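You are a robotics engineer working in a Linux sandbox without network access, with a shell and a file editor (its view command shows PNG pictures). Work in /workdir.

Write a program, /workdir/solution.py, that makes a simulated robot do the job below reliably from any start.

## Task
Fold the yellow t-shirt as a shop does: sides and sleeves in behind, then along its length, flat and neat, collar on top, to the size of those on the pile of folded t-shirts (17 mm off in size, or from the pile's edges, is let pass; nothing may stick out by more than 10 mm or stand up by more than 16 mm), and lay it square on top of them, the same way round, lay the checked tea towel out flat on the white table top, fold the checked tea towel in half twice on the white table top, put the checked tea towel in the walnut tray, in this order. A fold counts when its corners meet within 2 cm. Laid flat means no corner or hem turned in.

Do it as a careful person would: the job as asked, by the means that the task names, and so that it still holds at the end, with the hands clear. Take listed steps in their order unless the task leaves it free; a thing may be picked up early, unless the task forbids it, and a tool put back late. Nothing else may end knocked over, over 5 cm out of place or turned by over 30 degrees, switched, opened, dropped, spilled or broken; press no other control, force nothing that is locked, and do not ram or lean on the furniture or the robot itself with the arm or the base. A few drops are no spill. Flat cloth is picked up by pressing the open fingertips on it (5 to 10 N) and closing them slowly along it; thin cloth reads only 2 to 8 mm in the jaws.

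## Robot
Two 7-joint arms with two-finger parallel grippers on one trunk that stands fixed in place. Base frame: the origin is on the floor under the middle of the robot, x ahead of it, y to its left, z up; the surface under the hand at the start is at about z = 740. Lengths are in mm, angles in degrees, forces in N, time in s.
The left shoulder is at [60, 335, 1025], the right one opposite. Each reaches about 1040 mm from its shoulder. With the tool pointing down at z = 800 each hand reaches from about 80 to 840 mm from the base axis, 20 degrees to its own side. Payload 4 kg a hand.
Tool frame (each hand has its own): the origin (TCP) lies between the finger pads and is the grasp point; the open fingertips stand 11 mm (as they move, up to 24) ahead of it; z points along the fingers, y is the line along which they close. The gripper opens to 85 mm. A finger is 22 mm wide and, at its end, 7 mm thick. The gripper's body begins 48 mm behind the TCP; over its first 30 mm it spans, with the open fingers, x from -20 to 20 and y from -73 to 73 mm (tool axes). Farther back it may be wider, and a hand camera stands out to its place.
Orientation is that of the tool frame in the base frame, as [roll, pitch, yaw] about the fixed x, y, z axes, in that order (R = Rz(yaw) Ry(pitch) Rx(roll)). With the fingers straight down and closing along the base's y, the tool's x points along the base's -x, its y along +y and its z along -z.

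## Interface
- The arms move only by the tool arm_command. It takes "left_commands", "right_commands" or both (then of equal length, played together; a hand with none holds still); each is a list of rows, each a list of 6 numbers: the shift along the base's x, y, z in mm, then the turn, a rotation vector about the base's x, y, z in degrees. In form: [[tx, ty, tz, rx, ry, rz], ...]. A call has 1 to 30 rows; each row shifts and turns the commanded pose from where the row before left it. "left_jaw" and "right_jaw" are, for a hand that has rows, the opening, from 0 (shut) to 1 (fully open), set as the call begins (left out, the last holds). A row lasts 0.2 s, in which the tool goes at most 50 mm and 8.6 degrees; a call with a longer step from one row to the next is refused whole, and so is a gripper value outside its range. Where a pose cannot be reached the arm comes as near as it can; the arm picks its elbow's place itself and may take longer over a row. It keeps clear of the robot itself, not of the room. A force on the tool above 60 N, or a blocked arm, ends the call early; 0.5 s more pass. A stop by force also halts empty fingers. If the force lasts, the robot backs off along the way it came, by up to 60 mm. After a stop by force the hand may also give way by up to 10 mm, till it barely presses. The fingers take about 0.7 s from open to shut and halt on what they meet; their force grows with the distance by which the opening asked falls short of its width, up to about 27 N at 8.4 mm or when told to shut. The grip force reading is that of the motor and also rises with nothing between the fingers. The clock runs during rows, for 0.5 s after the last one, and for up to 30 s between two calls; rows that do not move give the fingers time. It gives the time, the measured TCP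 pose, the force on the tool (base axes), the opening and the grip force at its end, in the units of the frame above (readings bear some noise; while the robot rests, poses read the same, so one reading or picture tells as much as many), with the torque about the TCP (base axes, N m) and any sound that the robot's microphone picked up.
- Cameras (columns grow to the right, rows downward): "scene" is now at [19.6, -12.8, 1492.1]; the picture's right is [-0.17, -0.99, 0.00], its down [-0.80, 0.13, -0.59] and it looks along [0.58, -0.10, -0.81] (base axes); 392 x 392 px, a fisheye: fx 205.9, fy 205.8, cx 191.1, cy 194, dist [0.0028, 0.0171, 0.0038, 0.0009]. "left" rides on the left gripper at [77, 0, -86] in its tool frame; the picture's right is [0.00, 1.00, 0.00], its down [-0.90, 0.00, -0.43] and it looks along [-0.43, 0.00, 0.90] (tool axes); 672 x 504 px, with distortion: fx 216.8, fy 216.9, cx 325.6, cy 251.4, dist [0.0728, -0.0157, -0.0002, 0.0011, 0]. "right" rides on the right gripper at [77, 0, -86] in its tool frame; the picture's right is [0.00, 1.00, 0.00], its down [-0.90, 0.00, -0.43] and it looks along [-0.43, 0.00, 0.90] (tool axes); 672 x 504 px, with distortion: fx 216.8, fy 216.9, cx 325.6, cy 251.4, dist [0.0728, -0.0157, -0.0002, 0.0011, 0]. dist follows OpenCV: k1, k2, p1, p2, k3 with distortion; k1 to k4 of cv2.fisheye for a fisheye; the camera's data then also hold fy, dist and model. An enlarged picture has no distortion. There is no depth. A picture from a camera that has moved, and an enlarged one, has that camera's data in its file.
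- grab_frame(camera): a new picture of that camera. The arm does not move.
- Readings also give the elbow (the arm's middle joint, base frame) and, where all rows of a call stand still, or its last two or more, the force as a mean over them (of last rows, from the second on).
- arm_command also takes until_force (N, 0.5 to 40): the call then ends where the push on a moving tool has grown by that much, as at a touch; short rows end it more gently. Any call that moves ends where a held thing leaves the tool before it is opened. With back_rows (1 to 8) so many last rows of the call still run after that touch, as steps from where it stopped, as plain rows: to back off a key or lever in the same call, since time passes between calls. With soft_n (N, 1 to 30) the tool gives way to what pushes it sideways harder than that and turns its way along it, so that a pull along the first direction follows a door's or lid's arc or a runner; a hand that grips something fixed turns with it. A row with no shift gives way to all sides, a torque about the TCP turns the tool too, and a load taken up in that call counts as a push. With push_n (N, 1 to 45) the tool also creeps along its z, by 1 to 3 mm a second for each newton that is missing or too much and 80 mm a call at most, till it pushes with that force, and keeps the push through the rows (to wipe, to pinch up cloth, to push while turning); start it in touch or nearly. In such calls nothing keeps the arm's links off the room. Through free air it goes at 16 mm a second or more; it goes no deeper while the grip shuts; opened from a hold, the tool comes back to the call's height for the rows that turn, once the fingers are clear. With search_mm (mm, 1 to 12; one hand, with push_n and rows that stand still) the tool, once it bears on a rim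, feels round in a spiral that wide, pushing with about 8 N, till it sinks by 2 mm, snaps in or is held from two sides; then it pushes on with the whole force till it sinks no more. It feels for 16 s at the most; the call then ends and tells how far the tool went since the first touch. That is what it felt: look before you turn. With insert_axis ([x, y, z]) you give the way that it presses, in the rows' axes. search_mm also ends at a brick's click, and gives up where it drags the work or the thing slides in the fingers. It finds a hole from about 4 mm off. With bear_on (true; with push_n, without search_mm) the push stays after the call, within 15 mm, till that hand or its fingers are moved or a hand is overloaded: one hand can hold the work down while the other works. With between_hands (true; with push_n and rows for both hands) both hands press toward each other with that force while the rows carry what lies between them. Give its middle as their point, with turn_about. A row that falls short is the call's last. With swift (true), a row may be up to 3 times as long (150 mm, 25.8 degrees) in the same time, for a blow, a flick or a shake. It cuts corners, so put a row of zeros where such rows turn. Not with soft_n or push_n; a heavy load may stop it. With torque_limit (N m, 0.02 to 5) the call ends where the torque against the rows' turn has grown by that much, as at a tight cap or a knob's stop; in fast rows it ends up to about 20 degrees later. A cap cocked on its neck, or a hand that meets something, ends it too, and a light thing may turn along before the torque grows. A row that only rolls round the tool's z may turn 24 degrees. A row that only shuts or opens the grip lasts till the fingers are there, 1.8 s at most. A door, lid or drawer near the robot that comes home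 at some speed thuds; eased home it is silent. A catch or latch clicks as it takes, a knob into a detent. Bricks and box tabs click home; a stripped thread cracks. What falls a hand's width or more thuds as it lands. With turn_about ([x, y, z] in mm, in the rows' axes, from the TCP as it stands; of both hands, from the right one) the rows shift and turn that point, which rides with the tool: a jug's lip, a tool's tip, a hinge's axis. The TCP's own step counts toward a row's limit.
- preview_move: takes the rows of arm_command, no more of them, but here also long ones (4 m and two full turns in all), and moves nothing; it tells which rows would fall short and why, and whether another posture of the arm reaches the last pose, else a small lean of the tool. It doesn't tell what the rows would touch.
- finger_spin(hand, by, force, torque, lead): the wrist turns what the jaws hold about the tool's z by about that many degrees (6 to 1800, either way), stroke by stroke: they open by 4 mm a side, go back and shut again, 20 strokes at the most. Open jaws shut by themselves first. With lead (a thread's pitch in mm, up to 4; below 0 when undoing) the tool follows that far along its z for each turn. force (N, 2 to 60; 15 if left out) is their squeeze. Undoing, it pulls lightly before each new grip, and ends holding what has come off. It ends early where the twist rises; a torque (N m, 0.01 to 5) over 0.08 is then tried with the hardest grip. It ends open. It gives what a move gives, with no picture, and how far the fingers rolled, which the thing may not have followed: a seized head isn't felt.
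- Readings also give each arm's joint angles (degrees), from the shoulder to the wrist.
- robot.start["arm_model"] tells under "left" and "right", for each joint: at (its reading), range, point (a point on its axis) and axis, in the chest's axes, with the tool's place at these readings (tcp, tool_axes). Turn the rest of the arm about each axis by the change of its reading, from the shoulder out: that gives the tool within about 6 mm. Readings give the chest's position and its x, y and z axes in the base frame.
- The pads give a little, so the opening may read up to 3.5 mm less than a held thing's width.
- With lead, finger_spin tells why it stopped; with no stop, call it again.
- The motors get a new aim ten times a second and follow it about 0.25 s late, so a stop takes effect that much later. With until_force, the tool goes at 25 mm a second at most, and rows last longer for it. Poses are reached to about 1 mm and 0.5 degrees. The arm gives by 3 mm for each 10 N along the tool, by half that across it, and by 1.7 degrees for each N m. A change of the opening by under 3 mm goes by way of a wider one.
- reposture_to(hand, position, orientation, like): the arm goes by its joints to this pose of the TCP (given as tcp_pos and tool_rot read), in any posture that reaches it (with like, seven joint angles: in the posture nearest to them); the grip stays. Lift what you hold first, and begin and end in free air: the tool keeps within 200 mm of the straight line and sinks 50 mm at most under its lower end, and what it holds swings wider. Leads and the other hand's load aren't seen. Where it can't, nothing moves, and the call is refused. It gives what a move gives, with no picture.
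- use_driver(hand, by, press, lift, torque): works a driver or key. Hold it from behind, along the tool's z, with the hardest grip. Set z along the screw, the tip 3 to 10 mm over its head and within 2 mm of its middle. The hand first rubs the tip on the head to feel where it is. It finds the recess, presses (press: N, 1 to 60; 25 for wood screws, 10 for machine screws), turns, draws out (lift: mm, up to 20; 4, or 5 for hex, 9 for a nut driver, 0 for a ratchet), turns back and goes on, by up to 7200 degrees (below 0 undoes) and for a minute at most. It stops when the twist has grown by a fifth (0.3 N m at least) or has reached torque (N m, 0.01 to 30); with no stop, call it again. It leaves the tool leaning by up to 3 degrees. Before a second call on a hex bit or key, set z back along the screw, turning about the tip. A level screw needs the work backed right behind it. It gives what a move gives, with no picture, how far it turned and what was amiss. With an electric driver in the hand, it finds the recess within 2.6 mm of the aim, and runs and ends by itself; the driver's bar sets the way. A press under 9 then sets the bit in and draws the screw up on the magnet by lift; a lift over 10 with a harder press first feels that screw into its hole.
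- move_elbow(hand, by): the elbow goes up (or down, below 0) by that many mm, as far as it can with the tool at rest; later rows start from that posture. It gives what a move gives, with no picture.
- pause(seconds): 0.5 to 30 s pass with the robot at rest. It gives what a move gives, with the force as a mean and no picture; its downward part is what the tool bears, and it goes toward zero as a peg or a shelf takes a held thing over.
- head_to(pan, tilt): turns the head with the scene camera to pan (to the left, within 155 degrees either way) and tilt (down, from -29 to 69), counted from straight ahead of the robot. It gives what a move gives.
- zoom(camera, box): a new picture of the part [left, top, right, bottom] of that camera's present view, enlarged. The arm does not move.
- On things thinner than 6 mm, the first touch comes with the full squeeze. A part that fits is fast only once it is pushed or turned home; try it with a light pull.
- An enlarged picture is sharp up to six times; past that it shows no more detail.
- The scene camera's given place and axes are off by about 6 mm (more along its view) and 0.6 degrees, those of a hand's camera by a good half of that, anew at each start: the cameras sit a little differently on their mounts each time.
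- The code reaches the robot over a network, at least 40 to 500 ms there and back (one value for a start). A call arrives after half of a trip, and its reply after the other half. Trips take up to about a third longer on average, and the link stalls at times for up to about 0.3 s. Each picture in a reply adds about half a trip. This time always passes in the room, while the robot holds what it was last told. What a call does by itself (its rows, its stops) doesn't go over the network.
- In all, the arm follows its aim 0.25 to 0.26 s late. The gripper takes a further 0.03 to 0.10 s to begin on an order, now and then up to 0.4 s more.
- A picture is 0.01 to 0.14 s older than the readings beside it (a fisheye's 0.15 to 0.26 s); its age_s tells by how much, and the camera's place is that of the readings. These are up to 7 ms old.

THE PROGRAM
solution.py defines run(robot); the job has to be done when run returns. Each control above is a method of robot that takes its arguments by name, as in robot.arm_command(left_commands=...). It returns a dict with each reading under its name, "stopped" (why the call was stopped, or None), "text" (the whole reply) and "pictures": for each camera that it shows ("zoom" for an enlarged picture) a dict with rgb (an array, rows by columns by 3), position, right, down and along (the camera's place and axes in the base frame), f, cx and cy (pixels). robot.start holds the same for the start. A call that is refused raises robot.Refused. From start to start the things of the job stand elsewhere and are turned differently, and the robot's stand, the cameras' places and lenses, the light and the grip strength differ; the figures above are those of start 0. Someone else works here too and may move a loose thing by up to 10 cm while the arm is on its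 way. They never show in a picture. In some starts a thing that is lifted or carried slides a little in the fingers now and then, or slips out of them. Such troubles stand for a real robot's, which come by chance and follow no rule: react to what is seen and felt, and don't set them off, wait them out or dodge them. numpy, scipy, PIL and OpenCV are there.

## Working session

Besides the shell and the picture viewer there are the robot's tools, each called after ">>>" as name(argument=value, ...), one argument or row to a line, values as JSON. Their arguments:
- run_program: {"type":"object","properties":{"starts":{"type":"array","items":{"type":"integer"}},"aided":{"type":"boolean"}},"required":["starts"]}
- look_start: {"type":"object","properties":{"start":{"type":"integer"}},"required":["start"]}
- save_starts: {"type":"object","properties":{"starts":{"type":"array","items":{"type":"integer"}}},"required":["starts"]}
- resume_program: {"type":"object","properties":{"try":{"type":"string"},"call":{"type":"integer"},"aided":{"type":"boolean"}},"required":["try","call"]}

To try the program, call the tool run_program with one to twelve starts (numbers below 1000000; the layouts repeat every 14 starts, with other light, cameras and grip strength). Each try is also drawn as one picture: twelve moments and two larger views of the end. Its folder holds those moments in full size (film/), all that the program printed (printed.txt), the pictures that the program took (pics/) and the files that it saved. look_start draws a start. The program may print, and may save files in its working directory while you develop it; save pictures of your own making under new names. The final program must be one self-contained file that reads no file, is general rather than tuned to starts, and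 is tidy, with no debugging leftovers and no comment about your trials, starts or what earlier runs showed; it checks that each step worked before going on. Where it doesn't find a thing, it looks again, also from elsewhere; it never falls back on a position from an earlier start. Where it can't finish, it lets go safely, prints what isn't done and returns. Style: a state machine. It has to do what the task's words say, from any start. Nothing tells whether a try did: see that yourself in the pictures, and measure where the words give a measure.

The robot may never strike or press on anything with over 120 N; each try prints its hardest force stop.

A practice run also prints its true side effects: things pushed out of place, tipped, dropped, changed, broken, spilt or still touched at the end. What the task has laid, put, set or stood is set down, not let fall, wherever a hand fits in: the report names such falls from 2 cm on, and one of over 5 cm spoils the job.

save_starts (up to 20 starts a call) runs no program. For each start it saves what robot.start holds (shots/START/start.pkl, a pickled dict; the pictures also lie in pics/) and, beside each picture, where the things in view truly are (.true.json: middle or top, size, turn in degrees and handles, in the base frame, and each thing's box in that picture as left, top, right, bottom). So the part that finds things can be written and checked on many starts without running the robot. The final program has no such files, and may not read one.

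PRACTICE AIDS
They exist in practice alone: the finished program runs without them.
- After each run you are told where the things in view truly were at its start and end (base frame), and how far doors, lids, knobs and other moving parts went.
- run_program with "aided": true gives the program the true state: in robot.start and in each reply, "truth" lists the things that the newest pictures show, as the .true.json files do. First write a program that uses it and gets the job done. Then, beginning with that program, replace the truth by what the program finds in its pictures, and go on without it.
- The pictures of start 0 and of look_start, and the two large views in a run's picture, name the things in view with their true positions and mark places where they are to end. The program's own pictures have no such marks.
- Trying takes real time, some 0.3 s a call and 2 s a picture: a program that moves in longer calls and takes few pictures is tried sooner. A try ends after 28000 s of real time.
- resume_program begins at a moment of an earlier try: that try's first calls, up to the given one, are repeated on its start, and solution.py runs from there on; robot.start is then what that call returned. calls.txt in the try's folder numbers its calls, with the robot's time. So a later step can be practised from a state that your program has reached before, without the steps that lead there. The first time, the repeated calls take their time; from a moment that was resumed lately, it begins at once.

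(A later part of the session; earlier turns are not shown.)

```bash
cd /workdir && cat src/a_geometry.py src/b_motion.py
```

```text
"""Fold a crumpled t-shirt onto its pile; spread a tea towel, fold it and put it in a tray."""
import contextlib
import itertools
from collections import Counter

import cv2
import numpy as np
from scipy import ndimage, optimize
from scipy.spatial import cKDTree
from scipy.spatial.transform import Rotation

HANDS = ("left", "right")
SIDE = {"left": 1.0, "right": -1.0}
TABLE_DEPTH = 690.0
CHECK = 21.0
TOWEL_SIZE = np.array([436.0, 294.0])
TRAY_HEIGHT, TRAY_FLOOR = 30.0, 6.0


class Setback(Exception):
    """A step did not work; the state machine lets go, looks again and retries."""


class OutOfReach(Setback):
    """A move was not begun, because the hands cannot make it."""


# ---------------------------------------------------------------- plane geometry

def norm(v):
    return np.linalg.norm(v, axis=-1)


def unit(v):
    v = np.asarray(v, float)
    return v / (norm(v)[..., None] + 1e-9)


def ray(degrees):
    a = np.radians(degrees)
    return np.stack([np.cos(a), np.sin(a)], axis=-1)


def heading(v):
    v = np.asarray(v, float)
    return np.degrees(np.arctan2(v[..., 1], v[..., 0]))


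def wrap(degrees, period=360.0):
    return (degrees + period / 2) % period - period / 2


def left_of(v):
    return np.stack([-v[..., 1], v[..., 0]], axis=-1)


class Frame:
    """A place and a heading on the table."""

    def __init__(self, origin, angle):
        self.origin = np.array(origin[:2], float)
        self.angle = float(angle)
        self.axes = np.array([ray(self.angle), ray(self.angle + 90)])

    def world(self, points):
        return self.origin + np.asarray(points, float) @ self.axes

    def local(self, points):
        return (np.asarray(points, float) - self.origin) @ self.axes.T

    def moved(self, along, aside=0.0, turn=0.0):
        return Frame(self.world([along, aside]), self.angle + turn)

    def toward(self, other, part):
        return Frame(self.origin + part * (other.origin - self.origin),
                     self.angle + part * wrap(other.angle - self.angle))


class Box(Frame):
    """A rectangle on the table; size[0] runs along its heading."""

    def __init__(self, origin, angle, size):
        super().__init__(origin, angle)
        self.size = np.array(size, float)

    def corners(self, margin=0.0):
        signs = np.array([[1, 1], [-1, 1], [-1, -1], [1, -1]])
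        return self.world(signs * (self.size / 2 + margin))

    def beyond(self, points):
        """How far points lie outside the rectangle (negative inside)."""
        return (np.abs(self.local(points)) - self.size / 2).max(axis=-1)


def steered(start, goal, count=8):
    """Frames from one to another, each of which moves along its heading, forward or backward."""
    pull = norm(goal.origin - start.origin) / 3 * np.sign(start.local(goal.origin)[0])
    a, b, c, d = start.origin, start.world([pull, 0]), goal.world([-pull, 0]), goal.origin
    t = np.linspace(0, 1, count + 1)[:, None]
    places = (1 - t) ** 3 * a + 3 * t * (1 - t) * ((1 - t) * b + t * c) + t ** 3 * d
    ways = (1 - t) ** 2 * (b - a) + 2 * t * (1 - t) * (c - b) + t ** 2 * (d - c)
    return [Frame(place, start.angle + wrap(heading(way * pull) - start.angle)) for place, way in zip(places, ways)]


def resample(polygon, step):
    """Evenly spaced points round a closed polygon."""
    loop = np.vstack([polygon, polygon[:1]])
    arc = np.r_[0, np.cumsum(norm(np.diff(loop, axis=0)))]
    at = np.linspace(0, arc[-1], max(8, round(arc[-1] / step)), endpoint=False)
    return np.c_[np.interp(at, arc, loop[:, 0]), np.interp(at, arc, loop[:, 1])]


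# ---------------------------------------------------------------- arms
# A hand pose is [x, y, height, yaw, lean_x, lean_y]: the middle of the shut fingertips,
# their lowest point's height over the table, the heading of the camera's side, and the
# angle by which the fingers lean from straight down toward x and y.

SHOULDER = {hand: np.array([60.0, 335.0 * SIDE[hand], 1025.0]) for hand in HANDS}
UPPER_ARM, FOREARM, WRIST_TO_TIP, TCP_TO_TIP = 421.0, 314.0, 334.0, 24.0
MIN_STRETCH, MAX_STRETCH, MAX_WRIST_BEND = 300.0, 712.0, 108.0
MAX_LEAN, MAX_LEAN_BACK = 50.0, 35.0
FULL_OPENING = 85.0
ROW_MM, ROW_DEG = 49.0, 8.4
EMPTY_JAWS, TWO_LAYERS, FIRM_GRIP = 0.9, 1.75, 14.0
ARM_GAP = 14.0
HAND_SPHERES = np.array([[0, 0, -15, 22], [0, 35, -75, 35], [0, -35, -75, 35], [0, 0, -140, 45], [0, 0, -200, 48],
                         [0, 0, -265, 50], [80, 0, -115, 32], [60, 0, -190, 45], [-40, 0, -105, 28]])
SPHERE_RADII = np.r_[HAND_SPHERES[:, 3], [58] * 7]


def pose(xy, height, yaw, lean=(0.0, 0.0)):
    return np.array([xy[0], xy[1], height, yaw, lean[0], lean[1]], float)


def raised(p, by):
    return p + [0, 0, by, 0, 0, 0]


def pointing(lean):
    """Direction of the fingers for a lean."""
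    a = np.radians(norm(lean))[..., None]
    return np.concatenate([unit(lean) * np.sin(a), -np.cos(a)], axis=-1)


def lean_rotation(lean):
    return Rotation.from_rotvec([lean[1], -lean[0], 0], degrees=True)


def tool_rotation(p):
    return lean_rotation(p[4:]) * Rotation.from_euler("xyz", [180, 0, p[3]], degrees=True)


def finger_dip(axes, opening=0.0):
    """How far the lowest corner of a finger lies under the middle of the shut tips."""
    return 11 * abs(axes[2, 0]) + (opening / 2 + 7) * abs(axes[2, 1])


def finger_retreat(opening):
    """How far the fingertips draw back as the jaws open."""
    return max(0.0, 56.5 - np.sqrt(57.15 ** 2 - (opening / 2 - 5) ** 2))


class Arms:
    """Moves the fingertips of both hands along paths of hand poses."""

    def __init__(self, robot):
        self.robot = robot
        self.reading = robot.start
        self.table_z = 740.0
        self.at = {hand: np.zeros(6) for hand in HANDS}
        self.jaws = dict.fromkeys(HANDS, FULL_OPENING)
        self.sync()

    # -- readings

    def call(self, name, **arguments):
        try:
            reply = getattr(self.robot, name)(**arguments)
        except self.robot.Refused as refusal:
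            raise Setback(f"{name} was refused: {refusal}") from refusal
        if "left_tcp_pos" in reply:
            self.reading = reply
        return reply

    def measured(self, hand):
        """Middle of the shut fingertips and the tool's rotation, as read."""
        turn = Rotation.from_euler("xyz", self.reading[hand + "_tool_rot"], degrees=True)
        return self.reading[hand + "_tcp_pos"] + turn.apply([0, 0, TCP_TO_TIP]), turn

    def sync(self, hands=HANDS):
        for hand in hands:
            tip, turn = self.measured(hand)
            axes = turn.as_matrix()
            lean = unit(axes[:2, 2]) * np.degrees(np.arccos(np.clip(-axes[2, 2], -1, 1)))
            yaw = heading((lean_rotation(lean).inv() * turn).apply([1, 0, 0]))
            roll = -SIDE[hand] * self.reading[hand + "_joint angles"][6]
            near = heading(tip - SHOULDER[hand]) + roll
            height = tip[2] - finger_dip(axes) - self.table_z
            self.at[hand] = pose(tip, height, near + wrap(yaw - near), lean)

    def width(self, hand):
        return self.reading[hand + "_gripper_width"]

    def force(self, hand):
        return np.array(self.reading.get(hand + "_mean force", self.reading[hand + "_contact_force"]))

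    def holds(self, hand):
        return EMPTY_JAWS < self.width(hand) and self.jaws[hand] == 0

    # -- a rough model of the arm, elbow up

    def posture(self, hand, p, lean):
        """Elbow, wrist and whether the arm reaches, for one or many leans."""
        fingers = pointing(lean)
        wrist = p[:3] + [0, 0, self.table_z] - WRIST_TO_TIP * fingers
        span = norm(wrist - SHOULDER[hand])[..., None]
        out = (wrist - SHOULDER[hand]) / span
        up = unit([0, 0, 1] - out * out[..., 2:])
        along = np.minimum((span ** 2 + UPPER_ARM ** 2 - FOREARM ** 2) / (2 * span), UPPER_ARM)
        elbow = SHOULDER[hand] + out * along + up * np.sqrt(UPPER_ARM ** 2 - along ** 2)
        bend = (unit(wrist - elbow) * fingers).sum(axis=-1)
        sideways = abs((left_of(unit(out[..., :2])) * fingers[..., :2]).sum(axis=-1))
        fits = (span[..., 0] <= MAX_STRETCH) & (norm((span * out)[..., :2]) >= MIN_STRETCH - 70 * sideways)
        return elbow, wrist, fits & (bend >= np.cos(np.radians(MAX_WRIST_BEND)))

    def within_reach(self, hand, p):
        """The pose, leaning to or from the shoulder as much as the reach needs."""
        extra = np.arange(-70, 95, 0.5)
        leans = p[4:] + extra[:, None] * unit(p[:2] - SHOULDER[hand][:2])
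        reaches = self.posture(hand, p, leans)[2]
        return np.r_[p[:4], leans[np.where(reaches, abs(extra), 200 + abs(extra - 60)).argmin()]]

    def spheres(self, hand, p):
        """Centres of the spheres that enclose a hand and its forearm."""
        elbow, wrist, _ = self.posture(hand, p, p[4:])
        on_tool = tool_rotation(p).apply(HAND_SPHERES[:, :3]) + p[:3] + [0, 0, self.table_z]
        return np.vstack([on_tool, np.linspace(wrist, elbow, len(SPHERE_RADII) - len(on_tool))])

    # -- moving

    def tcp(self, p):
        turn = tool_rotation(p)
        axes = turn.as_matrix()
        return p[:3] + [0, 0, self.table_z + finger_dip(axes)] - TCP_TO_TIP * axes[:, 2], turn

    def row(self, a, b):
        (from_place, from_turn), (to_place, to_turn) = self.tcp(a), self.tcp(b)
        return np.r_[to_place - from_place, (to_turn * from_turn.inv()).as_rotvec(degrees=True)]

    def rows(self, path, hands, scale=1.0):
        """Rows for a path: a list of {hand: pose, "step": mm a row}. Also its last poses."""
        rows = {hand: [] for hand in hands}
        aim = {hand: self.at[hand] for hand in hands}
        now = dict(aim)
        for way in path:
            goal = {hand: way.get(hand, aim[hand]) for hand in hands}
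            travel = max(norm(goal[hand][:3] - aim[hand][:3]) for hand in hands)
            count = max(1, int(np.ceil(travel / way.get("step", ROW_MM * scale))))
            for _ in range(6):
                poses = {hand: [now[hand]] + [self.within_reach(hand, p) for p in
                                              np.linspace(aim[hand], goal[hand], count + 1)[1:]]
                         for hand in hands}
                steps = np.array([[self.row(a, b) for a, b in itertools.pairwise(poses[hand])]
                                  for hand in hands])
                load = np.maximum(norm(steps[..., :3]) / ROW_MM, norm(steps[..., 3:]) / ROW_DEG)
                load = load.max(axis=0) / scale
                if np.median(load) <= 1:
                    break
                count = int(np.ceil(count * np.median(load) * 1.02))
            for hand, of_hand in zip(hands, steps):
                for step, parts in zip(of_hand, np.maximum(1, np.ceil(load)).astype(int)):
                    rows[hand] += [(step / parts).tolist()] * parts
            aim, now = goal, {hand: poses[hand][-1] for hand in hands}
        return rows, now

    def move(self, *path, jaws=None, rest=0, **options):
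        """Follow a path, then rest for some rows. jaws: {hand: opening in mm}, set first."""
        jaws = jaws or {}
        self.jaws.update(jaws)
        hands = [hand for hand in HANDS if hand in jaws or any(hand in way for way in path)]
        rows, end = self.rows(path, hands, 2.9 if options.get("swift") else 1.0)
        rows = {hand: rows[hand] + [[0.0] * 6] * rest for hand in hands}
        openings = {hand + "_jaw": float(np.clip(w / FULL_OPENING, 0, 1)) for hand, w in jaws.items()}
        for first in range(0, len(rows[hands[0]]), 30):
            commands = {hand + "_commands": rows[hand][first:first + 30] for hand in hands}
            reply = self.call("arm_command", **commands, **openings, **options)
            openings = {}
            fell_short = "out of reach" in reply["text"]
            if reply["stopped"] or fell_short:
                self.sync(hands)
                if "until_force" in options and not fell_short:
                    return reply
                if path and "left the tool" in reply["text"] and all(self.jaws[hand] for hand in hands):
                    return self.move(path[-1], rest=1, **options)
                raise Setback(reply["stopped"] or "a hand fell short of its path")
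        self.at.update(end)
        if "push_n" in options:
            self.sync(hands)
        return self.reading

    def can_follow(self, plan):
        path = [{hand: raised(track[0], 110) for hand, track in plan.items()}, *as_path(plan)]
        for scale in (4, 8, 16):
            rows, _ = self.rows(path, list(plan), scale)
            if max(map(len, rows.values())) <= 30:
                break
        reply = self.call("preview_move", **{hand + "_commands": rows[hand][:30] for hand in plan})
        return "fall short" not in reply["text"]

    def rest_pose(self, hand):
        return pose([380, 520 * SIDE[hand]], 260, 0)

    def reset_posture(self, hand):
        """Go by the joints to the resting pose, with the wrist in the middle of its range."""
        place, turn = self.tcp(self.rest_pose(hand))
        self.call("reposture_to", hand=hand, position=place.tolist(),
                  orientation=turn.as_euler("xyz", degrees=True).tolist(),
                  like=[-30, 12, 0, 102, 0, 66, 30])
        self.sync([hand])

    def withdraw(self, hands=HANDS):
        """Take the hands up and out of the head camera's view."""
        away = [hand for hand in hands if norm(self.at[hand] - self.rest_pose(hand)) > 25]
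        if away:
            self.move({hand: raised(self.at[hand], max(0, 130 - self.at[hand][2])) for hand in away},
                      {hand: self.rest_pose(hand) for hand in away}, rest=1)
            self.sync(away)
        for hand in away:
            elbow = self.posture(hand, self.at[hand], self.at[hand][4:])[0]
            joints = self.reading[hand + "_joint angles"]
            if norm(elbow - self.reading[hand + "_elbow"]) > 70 or abs(joints[2]) > 60 or joints[5] < 0:
                self.reset_posture(hand)

    def feel_height(self, spot, above):
        """Height of what lies at a spot, felt with the shut fingertips."""
        (hand, track), = self.choose([[pose(spot, above, 0)]], 90).items()
        self.hover({hand: track[0]}, 0, 40)
        self.move({hand: track[0]}, rest=1)
        self.move({hand: raised(track[0], -above), "step": 3}, until_force=3)
        height = self.at[hand][2]
        self.move({hand: raised(track[0], 40)})
        return height

    # -- choosing hands and wrist angles

    def variants(self, hand, track, slack):
        """(cost, track, spheres) for the ways a hand can pinch at track[0] and follow the rest."""
        found = []
        tilts = np.arange(-MAX_LEAN_BACK, MAX_LEAN + 1)
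        for twist, half_turns in itertools.product({0, slack / 2, -slack / 2, slack, -slack}, range(-3, 4)):
            turned = np.array(track) + [0, 0, 0, twist + 180 * half_turns, 0, 0]
            roll = np.abs(turned[:, 3] - heading(turned[:, :2] - SHOULDER[hand][:2])).max()
            camera = ray(turned[:, 3])
            possible = tilts[self.posture(hand, turned[0], tilts[:, None] * camera[0])[2]]
            for extra in (0, 12, -12, 25, -25) if roll <= 160 and len(possible) else ():
                forward = (turned[:, 4:] * camera).sum(axis=1)
                wanted = np.clip(forward + extra, -MAX_LEAN_BACK, MAX_LEAN)
                tilted = turned.copy()
                tilted[:, 4:] += (wanted - forward)[:, None] * camera
                tilted[0, 4:] = possible[np.abs(possible - wanted[0]).argmin()] * camera[0]
                forced = [norm(self.within_reach(hand, tilted[i]) - turned[i]) for i in (0, -1)]
                cost = 0.5 * abs(twist) + forced[0] + 0.7 * forced[1] + 0.05 * roll + max(0, roll - 125)
                found.append((cost + 0.1 * abs(extra), tilted))
        return [(cost, track, np.array([self.spheres(hand, self.within_reach(hand, p)) for p in track]))
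                for cost, track in sorted(found, key=lambda variant: variant[0])[:30]]

    def plans(self, tracks, slack=20.0, orders=None):
        """(cost, {hand: track}) for one or two equally long tracks, cheapest first."""
        found = []
        for order in orders or itertools.permutations(HANDS, len(tracks)):
            options = [self.variants(hand, track, slack) for hand, track in zip(order, tracks)]
            for choice in itertools.product(*options):
                costs, chosen, spheres = zip(*choice)
                gap = np.inf
                if len(choice) == 2:
                    apart = norm(spheres[0][:, :, None] - spheres[1][:, None])
                    gap = (apart - SPHERE_RADII[:, None] - SPHERE_RADII).min()
                if gap >= ARM_GAP:
                    found.append((sum(costs) + 0.5 * max(0, 50 - gap), dict(zip(order, chosen))))
        return sorted(found, key=lambda plan: plan[0])

    def first_workable(self, plans):
        """A cheap one of the (cost, plan) that the robot says it can follow; the hands swap roles in turn."""
        by_roles = {}
        for _, plan in sorted(plans, key=lambda plan: plan[0]):
            by_roles.setdefault(tuple(plan), []).append(plan)
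        for rank, ranked in itertools.product((0, 1, 3, 7, 15, 30, 60, 100), by_roles.values()):
            if rank < len(ranked) and self.can_follow(ranked[rank]):
                return ranked[rank]
        raise OutOfReach("no way to reach that")

    def choose(self, tracks, slack=20.0):
        return self.first_workable(self.plans(tracks, slack))

    # -- cloth

    def hover(self, poses, opening, height=110.0):
        self.move({hand: raised(p, height) for hand, p in poses.items()}, jaws=dict.fromkeys(poses, opening), rest=1)
        self.sync(poses)

    def pinch(self, poses, opening=36.0, press=7.0):
        """Press the open fingertips on the cloth and shut them along it; an empty hand tries wider."""
        for wider in (0, 8, 16):
            drop = finger_retreat(opening + wider)
            self.move({hand: raised(p, 14 - drop) for hand, p in poses.items()},
                      {hand: raised(p, 2 - drop) for hand, p in poses.items()})
            for _ in range(4):
                self.move({hand: self.at[hand] for hand in poses}, rest=2, push_n=press)
                if min(self.force(hand)[2] for hand in poses) > 0.4 * press:
                    break
            self.shut(poses, press)
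            poses = {hand: p for hand, p in poses.items() if not self.holds(hand)}
            if not poses:
                return
            self.move({hand: raised(p, 16) for hand, p in poses.items()},
                      jaws=dict.fromkeys(poses, opening + wider + 8), rest=1)
        self.check_hold(poses)

    def shut(self, hands, press):
        self.move(jaws=dict.fromkeys(hands, 0), rest=1, push_n=press)
        for _ in range(2):
            weak = [hand for hand in hands if self.reading[hand + "_finger_force"] < FIRM_GRIP]
            for opening in (3.2, 0) if weak else ():
                self.move(jaws=dict.fromkeys(weak, opening), rest=1)

    def slide(self, plan, press):
        """Press the fingertips lightly on what lies under them and shift them as the plan's tracks do."""
        tracks = {hand: self.at[hand] + (track - track[0]) * [1, 1, 0, 1, 0, 0] for hand, track in plan.items()}
        self.move(*as_path(tracks, 0, 1) * 4, *as_path(tracks, 1, step=10), push_n=press)

    def check_hold(self, hands):
        for hand in hands:
            if not self.holds(hand):
                raise Setback(f"the {hand} hand is empty")

    def let_go(self, hands, opening=30.0, away=None, rise=12.0):
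        """Open the jaws and draw the fingers out, shifting by away[hand] on the way up."""
        away = away or {}
        axes = {hand: tool_rotation(self.at[hand]).as_matrix() for hand in hands}
        self.move({hand: raised(self.at[hand], finger_dip(axes[hand], opening) - finger_dip(axes[hand]))
                   for hand in hands}, jaws=dict.fromkeys(hands, opening), rest=1)
        out = {hand: self.at[hand] + pose(away.get(hand, (0, 0)), rise, 0) for hand in hands}
        self.move({**out, "step": 20}, {hand: raised(p, 80) for hand, p in out.items()})


def as_path(plan, first=0, last=None, **extra):
    """The waypoints of a plan as a path."""
    count = len(next(iter(plan.values())))
    return [{**{hand: track[i] for hand, track in plan.items()}, **extra} for i in range(count)[first:last]]
```

```bash
cd /workdir && cat src/c_vision.py src/d_towel_vision.py src/e_shirt_vision.py
```

```text
# ---------------------------------------------------------------- head camera

class Picture:
    """An enlarged picture, which has no distortion, with its camera's corrected place."""

    def __init__(self, data, correction):
        self.data = data
        self.position = data["position"] + correction[:3]
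        axes = np.array([data["right"], data["down"], data["along"]])
        self.axes = Rotation.from_rotvec(correction[3:], degrees=True).apply(axes)

    def pixels(self, points):
        seen = (points - self.position) @ self.axes.T
        return seen[..., :2] / seen[..., 2:] * self.data["f"] + [self.data["cx"], self.data["cy"]]

    def colours(self, points):
        """Colours at a grid of points in space, and which of the points are in the picture."""
        rgb = self.data["rgb"]
        pixels = self.pixels(points).astype(np.float32)
        inside = ((pixels >= 0) & (pixels <= np.array(rgb.shape[1::-1]) - 1)).all(axis=-1)
        return cv2.remap(rgb, pixels, None, cv2.INTER_CUBIC, borderMode=cv2.BORDER_REPLICATE), inside


class TopView:
    """A part of the table redrawn as from above: far is up, left is left."""

    def __init__(self, low, high, mm, height, camera):
        self.high, self.mm, self.height, self.camera = np.array(high, float), mm, height, camera
        self.shape = tuple(np.ceil((self.high - low) / mm).astype(int))
        self.points = self.high - np.moveaxis(np.indices(self.shape), 0, -1) * mm
        self.rgb = self.value = self.warmth = self.yellowness = None

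    def paint(self, rgb):
        """Take colours that are scaled so that the table is grey."""
        self.rgb = rgb
        logs = np.log(cv2.GaussianBlur(rgb, (0, 0), 0.8) + 0.03)
        self.value = rgb.max(axis=-1)
        self.warmth = logs[..., 0] - logs[..., 1]
        self.yellowness = logs[..., 1] - logs[..., 2]

    def place(self, columns_rows):
        return self.high - np.asarray(columns_rows, float)[..., ::-1] * self.mm

    def pixel(self, points):
        return ((self.high - points) / self.mm)[..., ::-1]

    def read(self, image, points):
        at = np.moveaxis(self.pixel(np.atleast_2d(points))[..., ::-1], -1, 0)
        return ndimage.map_coordinates(image, at, order=0 if image.dtype == bool else 1, mode="nearest")

    def disc(self, radius):
        size = 2 * max(1, round(radius / self.mm)) + 1
        return cv2.getStructuringElement(cv2.MORPH_ELLIPSE, (size, size))

    def opened(self, mask, radius):
        return cv2.morphologyEx(mask.astype(np.uint8), cv2.MORPH_OPEN, self.disc(radius)) > 0

    def closed(self, mask, radius):
        return cv2.morphologyEx(mask.astype(np.uint8), cv2.MORPH_CLOSE, self.disc(radius)) > 0

    def grown(self, mask, radius):
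        return cv2.dilate(mask.astype(np.uint8), self.disc(radius)) > 0

    def blurred(self, image, sigma):
        return cv2.GaussianBlur(image.astype(np.float32), (0, 0), sigma / self.mm)

    def filled(self, polygon):
        corners = np.round(self.pixel(polygon) * 8).astype(np.int32)
        return cv2.fillPoly(np.zeros(self.shape, np.uint8), [corners], 1, shift=3) > 0

    def area(self, mask):
        return mask.sum() * self.mm ** 2

    def outline(self, mask, step=2.0):
        """The mask's border, counter-clockwise as seen from above."""
        contours, _ = cv2.findContours(mask.astype(np.uint8), cv2.RETR_EXTERNAL, cv2.CHAIN_APPROX_NONE)
        border = self.place(max(contours, key=cv2.contourArea)[:, 0])
        if cv2.contourArea(border.astype(np.float32), oriented=True) < 0:
            border = border[::-1]
        border = resample(ndimage.gaussian_filter1d(border, 1.5, axis=0, mode="wrap"), step)
        return border + outward(border) * self.mm / 2

    def at_height(self, points, height):
        """Where things seen at these points are, if they are that high over the table."""
        shrink = (self.camera[2] - np.asarray(height, float)) / (self.camera[2] - self.height)
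        return self.camera[:2] + (points - self.camera[:2]) * shrink[..., None]

    def footprint(self, mask, near_height, far_height):
        """Outline of a thick thing: its near side is seen at its foot, its far side at its top."""
        border = self.outline(mask)
        facing = (outward(border) * unit(border - self.camera[:2])).sum(axis=1)
        return self.at_height(border, np.interp(facing, [-0.15, 0.15], [near_height, far_height]))


def outward(border, reach=3):
    return -left_of(unit(np.roll(border, -reach, axis=0) - np.roll(border, reach, axis=0)))


def main_patch(mask, weight=None):
    """The connected part of a mask with the most weight, holes filled."""
    labels, count = ndimage.label(mask)
    if count == 0:
        return mask
    sums = ndimage.sum_labels(mask if weight is None else weight, labels, range(1, count + 1))
    return ndimage.binary_fill_holes(labels == 1 + sums.argmax())


class Eye:
    """Looks with the head camera, which is aimed once and then calibrated on the fingertips."""

    def __init__(self, arms):
        self.arms = arms
        self.correction = np.zeros(6)
        self.grey = None
        arms.call("head_to", pan=0, tilt=50)
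        self.wide = arms.call("grab_frame", camera="scene")["pictures"]["scene"]

    def camera(self):
        """The camera's place, its height counted from the table."""
        return self.wide["position"] + self.correction[:3] - [0, 0, self.arms.table_z]

    def picture(self, points):
        """An enlarged picture that shows these points in space."""
        wide = self.wide
        seen = (points - wide["position"]) @ np.array([wide["right"], wide["down"], wide["along"]]).T
        angle = np.arctan2(norm(seen[:, :2]), seen[:, 2])
        bent = angle * (1 + sum(k * angle ** (2 * i + 2) for i, k in enumerate(wide["dist"])))
        pixels = unit(seen[:, :2]) * bent[:, None] * wide["f"] + [wide["cx"], wide["cy"]]
        middle = (pixels.min(axis=0) + pixels.max(axis=0)) / 2
        half = max(28, np.ptp(pixels, axis=0).max() / 2 + 4)
        box = np.clip(np.r_[middle - half, middle + half], 0, len(wide["rgb"])).round()
        reply = self.arms.call("zoom", camera="scene", box=box.astype(int).tolist())
        return Picture(reply["pictures"]["zoom"], self.correction)

    def top_view(self, low, high, mm=1.0, height=0.0, tile=400.0):
        """Put a top view together from pictures that each show about tile mm of the table."""
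        low, high = np.array(low, float), np.array(high, float)
        counts = np.ceil((high - low) / [1.25 * tile, tile]).astype(int)
        pictures = []
        for cell in np.ndindex(*counts):
            corners = low + (cell + np.array([[0, 0], [0, 1], [1, 0], [1, 1]])) * (high - low) / counts
            pictures.append(self.picture(np.c_[corners, [self.arms.table_z + height] * 4]))
        return self.compose(pictures, TopView(low, high, mm, height, self.camera()))

    def compose(self, pictures, view):
        points = np.dstack([view.points, np.full(view.shape, self.arms.table_z + view.height)])
        rgb = np.zeros(view.shape + (3,), np.float32)
        nearest = np.full(view.shape, np.inf)
        for picture in pictures:
            colours, inside = picture.colours(points)
            off_centre = np.abs(picture.pixels(points) - len(picture.data["rgb"]) / 2).max(axis=-1)
            better = inside & (off_centre < nearest)
            rgb[better], nearest[better] = colours[better], off_centre[better]
        view.paint(rgb / self.table_colour(rgb[np.isfinite(nearest)]).astype(np.float32))
        return view

    def table_colour(self, colours):
        """The table's colour among these: the commonest bright tint at first, later the like of it."""
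        colours = colours[::5] + 1.0
        tints = -np.diff(np.log(colours), axis=1)
        if self.grey is None:
            bright = colours.min(axis=1) >= np.median(colours.min(axis=1))
            self.grey = np.median(colours[bright], axis=0)
        alike = norm(tints + np.diff(np.log(self.grey))) < 0.08
        return np.median(colours[alike], axis=0) if alike.mean() > 0.03 else self.grey

    def fingertip(self, hand):
        """(picture data, true point, its pixel) for the end of the dark line between the shut pads."""
        tip, turn = self.arms.measured(hand)
        side, across, down = turn.as_matrix().T
        mark, mm = tip - 11 * side, 0.25
        picture = self.picture(mark + np.array([[-25], [25]]))
        grid = np.arange(-45, 30, mm)[:, None, None] * down + np.arange(-30, 30, mm)[:, None] * across
        grey = cv2.GaussianBlur(picture.colours(mark + grid)[0].mean(axis=-1), (0, 0), 1) + 8
        ridge = np.minimum(np.roll(grey, 9, axis=1), np.roll(grey, -9, axis=1)) - grey
        ridge[:, :9] = ridge[:, -9:] = 0
        row, column = np.unravel_index(ndimage.uniform_filter1d(ridge, 72, axis=0).argmax(), ridge.shape)
        line = ridge[:, max(0, column - 2):column + 3].max(axis=1)
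        strength = np.median(line[max(0, row - 30):row + 30])
        if strength < 0.12 * grey[row, column]:
            return None
        end = row + np.argmax(np.cumsum(line[row:] - strength / 2))
        return picture.data, mark, picture.pixels(mark + grid[end, column])

    def calibrate(self, sightings):
        def errors(correction):
            misses = [(Picture(data, correction).pixels(mark) - pixel) / data["f"] * norm(mark - data["position"])
                      for data, mark, pixel in sightings]
            return np.r_[np.ravel(misses) / 0.6, correction / [7, 7, 7, 0.7, 0.7, 0.7]]

        self.correction = optimize.least_squares(errors, self.correction, loss="soft_l1", f_scale=1.5).x


# ---------------------------------------------------------------- finding things

def fit_box(border):
    """The rectangle that a roughly rectangular outline follows; its heading runs along its length."""
    (x, y), size, angle = cv2.minAreaRect(border.astype(np.float32))
    box = Box((x, y), angle, size) if size[0] >= size[1] else Box((x, y), angle + 90, size[::-1])

    def errors(v):
        return Box(v[:2], v[2], v[3:]).beyond(border)

    v = optimize.least_squares(errors, np.r_[box.origin, box.angle, box.size], loss="cauchy", f_scale=2).x
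    return Box(v[:2], v[2], v[3:])


def bounding_box(border, angle):
    local = Frame((0, 0), angle).local(border)
    middle = (local.min(axis=0) + local.max(axis=0)) / 2
    return Box(Frame((0, 0), angle).world(middle), angle, np.ptp(local, axis=0))


def find_table(view):
    xs, ys = np.moveaxis(view.points, -1, 0)
    plain = (np.hypot(view.warmth, view.yellowness) < 0.1) & (view.value > 0.45)
    white = main_patch(view.opened(plain & (xs < xs.max() - 150), 8))
    if view.area(white) < 2e5:
        raise Setback("the white table top is not in view")
    near = np.median(np.where(white, xs, np.inf).min(axis=0)[white.any(axis=0)]) + 14
    right, left = (sign * np.median(np.where(white, sign * ys, np.inf).min(axis=1)[white.any(axis=1)])
                   for sign in (1, -1))
    return Box((near + TABLE_DEPTH / 2, (left + right) / 2), 0, (TABLE_DEPTH, left - right))


def shirt_mask(view, table):
    yellow = (view.yellowness > 0.45) & (view.yellowness > 1.5 * view.warmth) & (view.warmth > -0.1)
    return main_patch(view.opened(yellow & (table.beyond(view.points) < 60), 1.5))


def red_checks(view):
    return (view.warmth > 0.55) & (view.yellowness < 0.4 * view.warmth) & (view.value > 0.45)


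def find_tray(view, table):
    brown = (view.warmth > 0.12) & (view.yellowness > -0.2) & (view.yellowness < 0.55) & (view.value < 0.8)
    brown &= table.beyond(view.points) < 8
    wood = main_patch(view.opened(ndimage.binary_fill_holes(view.closed(brown, 3)), 12), view.opened(brown, 16))
    if view.area(wood) < 2.5e4:
        raise Setback("the tray is not in view")
    hull = cv2.convexHull(view.points[wood].astype(np.float32))[:, 0]
    return fit_box(view.footprint(view.filled(hull), 0, TRAY_HEIGHT))


def collar_first(border):
    """The rectangle round a folded shirt, headed toward the end that the shoulders and neck notch."""
    angle = fit_box(border).angle
    for _ in range(2):
        box = bounding_box(border, angle)
        local = box.local(border)
        sides = [local[(abs(local[:, 0]) < 0.36 * box.size[0]) & (sign * local[:, 1] > 0.3 * box.size[1])]
                 for sign in (1, -1)]
        slopes = [np.polyfit(*side.T, 1)[0] for side in sides if len(side) > 5]
        angle += np.degrees(np.arctan(np.mean(slopes or [0])))
    box = bounding_box(border, angle)
    local = box.local(border)
    notch = [-box.beyond(border[sign * local[:, 0] > 0.3 * box.size[0]]).mean() for sign in (1, -1)]
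    return bounding_box(border, wrap(angle + (180 if notch[1] > notch[0] else 0)))


def pile_colours(view, table):
    return (np.hypot(view.warmth, view.yellowness) > 0.2) & (view.warmth < 0) & (table.beyond(view.points) < -8)


def find_pile(view, table, height):
    cool = pile_colours(view, table)
    pile = main_patch(view.opened(cool, 12))
    if view.area(pile) < 2e4:
        raise Setback("the pile is not in view")
    hue = np.degrees(np.arctan2(view.yellowness, -view.warmth))
    top = main_patch(view.opened(cool & view.grown(pile, 12) & (abs(hue - np.median(hue[pile])) < 35), 2))
    return collar_first(view.footprint(top, height - 11, height - 11))


# ---------------------------------------------------------------- reading the towel

def towel_mask(view, table):
    """Red and pink checks, and the white ones that lie between them."""
    red = view.opened(red_checks(view) & (table.beyond(view.points) < 60), 1.5)
    tinted = (view.warmth > 0.14) & (view.yellowness < 0.55 * view.warmth)
    tinted &= view.grown(red, 1.3 * CHECK) & (view.value > 0.45) | view.grown(red, 3 * CHECK) & (view.value > 0.75)
    half = round(0.68 * CHECK / view.mm)
    padded = np.pad(view.opened(tinted, 1).astype(np.uint8), half + 1)
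    bridged = padded.copy()
    for angle in range(0, 180, 10):
        line = np.zeros((2 * half + 1, 2 * half + 1), np.uint8)
        end = np.round(half * ray(angle)).astype(int)
        cv2.line(line, (half - end).tolist(), (half + end).tolist(), 1)
        bridged |= cv2.morphologyEx(padded, cv2.MORPH_CLOSE, line | line[::-1, ::-1])
    return main_patch(bridged[half + 1:-half - 1, half + 1:-half - 1] > 0, red)


def with_white_hems(view, mask, table):
    """The mask, grown to the smoothest line along which the brightness steps down to the table."""
    border = view.outline(view.closed(mask, 6), 1.5)
    normals = unit(ndimage.gaussian_filter1d(outward(border), 4, axis=0, mode="wrap"))
    offsets = np.arange(-3, 15, 0.5)

    def across(shift):
        return border[:, None] + (offsets + shift)[:, None] * normals[:, None]

    red = np.log(view.blurred(view.rgb[..., 0], 0.7) + 0.05)
    step = np.clip(view.read(red, across(-1.5)) - view.read(red, across(1.5)), 0, 0.25)
    score = step * (table.beyond(across(5)) < 0) - 0.002 * abs(offsets)
    score -= np.clip(view.read(view.warmth, across(3)) - 0.1, 0, 0.2)
    bend = 0.03 * abs(offsets - offsets[:, None])
    totals = [score[0]]
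    for row in score[1:]:
        totals.append(row + (totals[-1] - bend).max(axis=1))
    chosen = [totals[-1].argmax()]
    for total in totals[-2::-1]:
        chosen.append((total - bend[chosen[-1]]).argmax())
    return view.filled(border + (offsets[chosen[::-1], None] - view.mm) * normals)


class Cloth:
    """A cloth as it is seen lying on the table."""

    STEP = 2.0

    def __init__(self, view, mask, near_height=1.0, far_height=2.0):
        self.view, self.mask = view, mask
        self.border = view.footprint(mask, near_height, far_height)
        self.area = cv2.contourArea(self.border.astype(np.float32))
        self.centre = view.points[mask].mean(axis=0)

    def extreme(self, direction):
        return self.border[(self.border @ direction).argmax()]

    def closest(self, point):
        return self.border[norm(self.border - point).argmin()]

    def inward(self, point, radius=45.0):
        """Direction from a point of the outline into the cloth."""
        cloth = self.view.points[self.mask]
        near = cloth[norm(cloth - point) < radius]
        return unit((near.mean(axis=0) if len(near) else self.centre) - point)

    def tip_grip(self, tip, depth):
        """(point, yaw) for a pinch across a tip of the outline."""
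        inward = self.inward(tip)
        return tip + depth * inward, heading(inward)

    def crossing(self, frame, aside):
        """Where the cloth begins and ends on a line that runs along a frame's heading."""
        local = frame.local(self.border)
        along = local[abs(local[:, 1] - aside) < 6, 0]
        if not len(along):
            raise Setback("the cloth is not where it is to be folded")
        return along.min(), along.max()


class Towel(Cloth):
    """Its hems run with the checks, so they can be told from most folds."""

    def __init__(self, view, mask, table, thickness=2.0):
        super().__init__(view, with_white_hems(view, mask, table), thickness / 3, thickness)
        down, right = np.gradient(view.blurred(np.sqrt(np.clip(view.warmth, 0.02, 1)), 1.5))
        slope = (down + 1j * right) * ~view.grown(~self.mask, 4)
        weave = slope ** 4 / (abs(slope) ** 2 + 1e-12)
        self.weave = [view.blurred(part, 3) for part in (weave.real, weave.imag, abs(weave))]
        self.box = fit_box(self.border)
        self.corners = np.array([self.extreme(ray(self.box.angle + a)) for a in (45, 135, 225, 315)])

    def along(self, index, mm):
        """The point that far along the outline from one of its points."""
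        return self.border[(index + np.round(np.divide(mm, self.STEP)).astype(int)) % len(self.border)]

    def tips(self):
        """Indices of the points at which the outline turns sharply."""
        index = np.arange(len(self.border))
        turn = sum(wrap(heading(self.along(index, mm) - self.border) - heading(self.border - self.along(index, -mm)))
                   for mm in (16, 32, 48)) / 3
        return index[(turn == ndimage.maximum_filter1d(turn, 41, mode="wrap")) & (turn > 28)]

    def with_checks(self, start, end):
        """1 where the checks just inside a stretch of the outline run along it, 0 where they run askew."""
        strip = np.linspace(start, end, 40)[:, None] + np.arange(4, 30, 3)[:, None] * left_of(unit(end - start))
        real, imaginary, total = (self.view.read(part, strip).sum() for part in self.weave)
        askew = wrap(heading([real, imaginary]) / 4 - heading(end - start), 90)
        return np.exp(-(askew / 12) ** 2) * min(1.0, np.hypot(real, imaginary) / (0.14 * total + 1e-9))

    def corner_likeness(self, tip):
        a, b, c, d = self.along(tip, [-70, -14, 14, 70])
        square = np.exp(-((wrap(heading(d - c) - heading(b - a)) - 90) / 28) ** 2)
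        return square * min(self.with_checks(a, b), self.with_checks(c, d))

    def hem_likeness(self, first, last):
        """From 0 to 1, how much the outline from one tip to another is straight and runs with the checks."""
        start, end = self.border[[first, last]]
        between = np.roll(self.border, -first, axis=0)[:(last - first) % len(self.border) + 1]
        bulge = -Frame(start, heading(end - start)).local(between)[:, 1]
        thirds = between[np.linspace(0, len(between) - 1, 4).astype(int)]
        checks = np.mean([self.with_checks(*part) for part in itertools.pairwise(thirds)])
        return checks * np.exp(-(bulge.max() / 32) ** 2 - (bulge.min() / 55) ** 2)

    def hems(self):
        """(score, end, end) for the stretches that may be a whole hem, likeliest first."""
        corner = {tip: self.corner_likeness(tip) for tip in self.tips()}
        found = []
        for first, last in itertools.permutations(corner, 2):
            length = norm(self.border[first] - self.border[last])
            if 190 < length < TOWEL_SIZE[0] + 20:
                whole = np.exp(-(abs(length + 8 - TOWEL_SIZE).min() / 28) ** 2)
                ends = corner[first] + corner[last] + 0.7 * whole + length / 1400
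                found.append((ends * self.hem_likeness(first, last), *self.border[[first, last]]))
        return sorted(found, key=lambda hem: -hem[0])

    def side_lengths(self):
        """Between the corners: a row of length and width for each pair of opposite sides."""
        return norm(self.corners - np.roll(self.corners, -1, axis=0)).reshape(2, 2)

    def skew(self):
        """By how much the first diagonal is longer than the second."""
        return -np.diff(norm(self.corners[:2] - self.corners[2:]))[0]

    def corner_losses(self):
        """How far the cloth falls short of each point at which two of its sides would meet."""
        local = self.box.local(self.border)
        lines = {}
        for axis, sign in itertools.product((0, 1), (1, -1)):
            side = local[(sign * local[:, axis] > 0) & (abs(local[:, 1 - axis]) < 0.33 * self.box.size[1 - axis])]
            lines[axis, sign] = np.polyfit(side[:, 1 - axis], side[:, axis], 1)
        losses = []
        for a, b in ((1, 1), (-1, 1), (-1, -1), (1, -1)):
            meet = np.linalg.solve([[1, -lines[0, a][0]], [-lines[1, b][0], 1]], [lines[0, a][1], lines[1, b][1]])
            losses.append(((meet - local) @ unit([a, b])).min())
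        return np.array(losses)


# ---------------------------------------------------------------- reading the shirt
# Pattern points are (from the hem toward the collar, to the left of the middle).

SHIRT_LENGTH, HEM_HALF, SLEEVE_TIP = 435.0, 151.0, np.array([342.0, 243.0])
PATTERN = {
    "hem": [(0, HEM_HALF), (0, 0)],
    "waist": [(110, 153), (0, HEM_HALF)],
    "chest": [(235, 156), (110, 153)],
    "shoulder": [(428, 62), (395, 130)],
    "collar": [(421, 0), (424, 28), (SHIRT_LENGTH, 50), (428, 62)],
}


def pattern_edge(part):
    """Rows of [point, outward direction] along a part of the flat shirt's outline, both halves."""
    rows = []
    for start, end in itertools.pairwise(np.array(PATTERN[part], float)):
        for point in np.linspace(start, end, 2 * round(norm(end - start) / 9) + 1)[1::2]:
            rows.append([*point, *-left_of(unit(end - start))])
    return np.vstack([rows, np.array(rows) * [1, -1, 1, -1]])


class Shirt(Cloth):
    """Parts of its outline are recognised by laying the pattern on it."""

    TURN_WEIGHT = 14.0

    def __init__(self, view, mask, floor=0.0, thickness=5.0):
        super().__init__(view, mask, floor + thickness / 3, floor + thickness)
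        self.tree = cKDTree(np.c_[self.border, self.TURN_WEIGHT * outward(self.border)])
        self.print_shows = view.area(mask & (view.warmth > 0.75) & ~view.grown(~mask, 6)) > 150

    def nearest(self, frame, edge):
        apart, index = self.tree.query(np.c_[frame.world(edge[:, :2]), self.TURN_WEIGHT * edge[:, 2:] @ frame.axes])
        return apart, self.border[index]

    def match(self, frame, *parts):
        """From 0 to 1, how well the worst half of these parts is met."""
        misses = (self.nearest(frame, pattern_edge(part))[0].reshape(2, -1) for part in parts)
        return min(np.exp(-(miss / 12) ** 2).mean(axis=1).min() for miss in misses)

    def refine(self, frame, edge):
        for reach in np.geomspace(40, 8, 14):
            apart, seen = self.nearest(frame, edge)
            weight = 1 / (1 + (apart / reach) ** 2) ** 2
            middle, seen_middle = (np.average(points, axis=0, weights=weight) for points in (edge[:, :2], seen))
            spread = ((edge[:, :2] - middle).T * weight) @ (seen - seen_middle)
            angle = heading([np.trace(spread), spread[0, 1] - spread[1, 0]])
            frame = Frame(seen_middle - Frame((0, 0), angle).world(middle), angle)
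        return frame

    def fit(self, *parts):
        """The pattern's frame in which these parts lie best on the outline."""
        edge = np.vstack([pattern_edge(part) for part in parts])
        frames = []
        for angle in range(0, 360, 20):
            along = Frame(self.centre, angle).local(self.border)[:, 0]
            back = along.min() if "hem" in parts else along.max() - SHIRT_LENGTH
            frames += [self.refine(Frame(Frame(self.centre, angle).world([back, aside]), angle), edge)
                       for aside in (-50, 0, 50)]
        return max(frames, key=lambda frame: np.exp(-(self.nearest(frame, edge)[0] / 10) ** 2).mean())

    def side(self, frame, sign):
        """The line that the left (1) or right (-1) side follows in a frame, and how far it strays from it."""
        local = frame.local(self.border)
        low, high = local.min(axis=0), local.max(axis=0)
        local = local[(local[:, 0] > low[0] + 30) & (local[:, 0] < high[0] - 55)]
        local = local[sign * (local[:, 1] - (low[1] + high[1]) / 2) > 0]
        if len(local) < 20:
            raise Setback("the shirt has lost its shape")
        line = np.polyfit(*local.T, 1)
        return line, abs(local[:, 1] - np.polyval(line, local[:, 0])).max()

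    def folded_box(self, frame):
        """The rectangle round the folded shirt, turned from the frame's heading to run with its sides."""
        slope = np.mean([self.side(frame, sign)[0][0] for sign in (1, -1)])
        return bounding_box(self.border, frame.angle + np.degrees(np.arctan(slope)))
```

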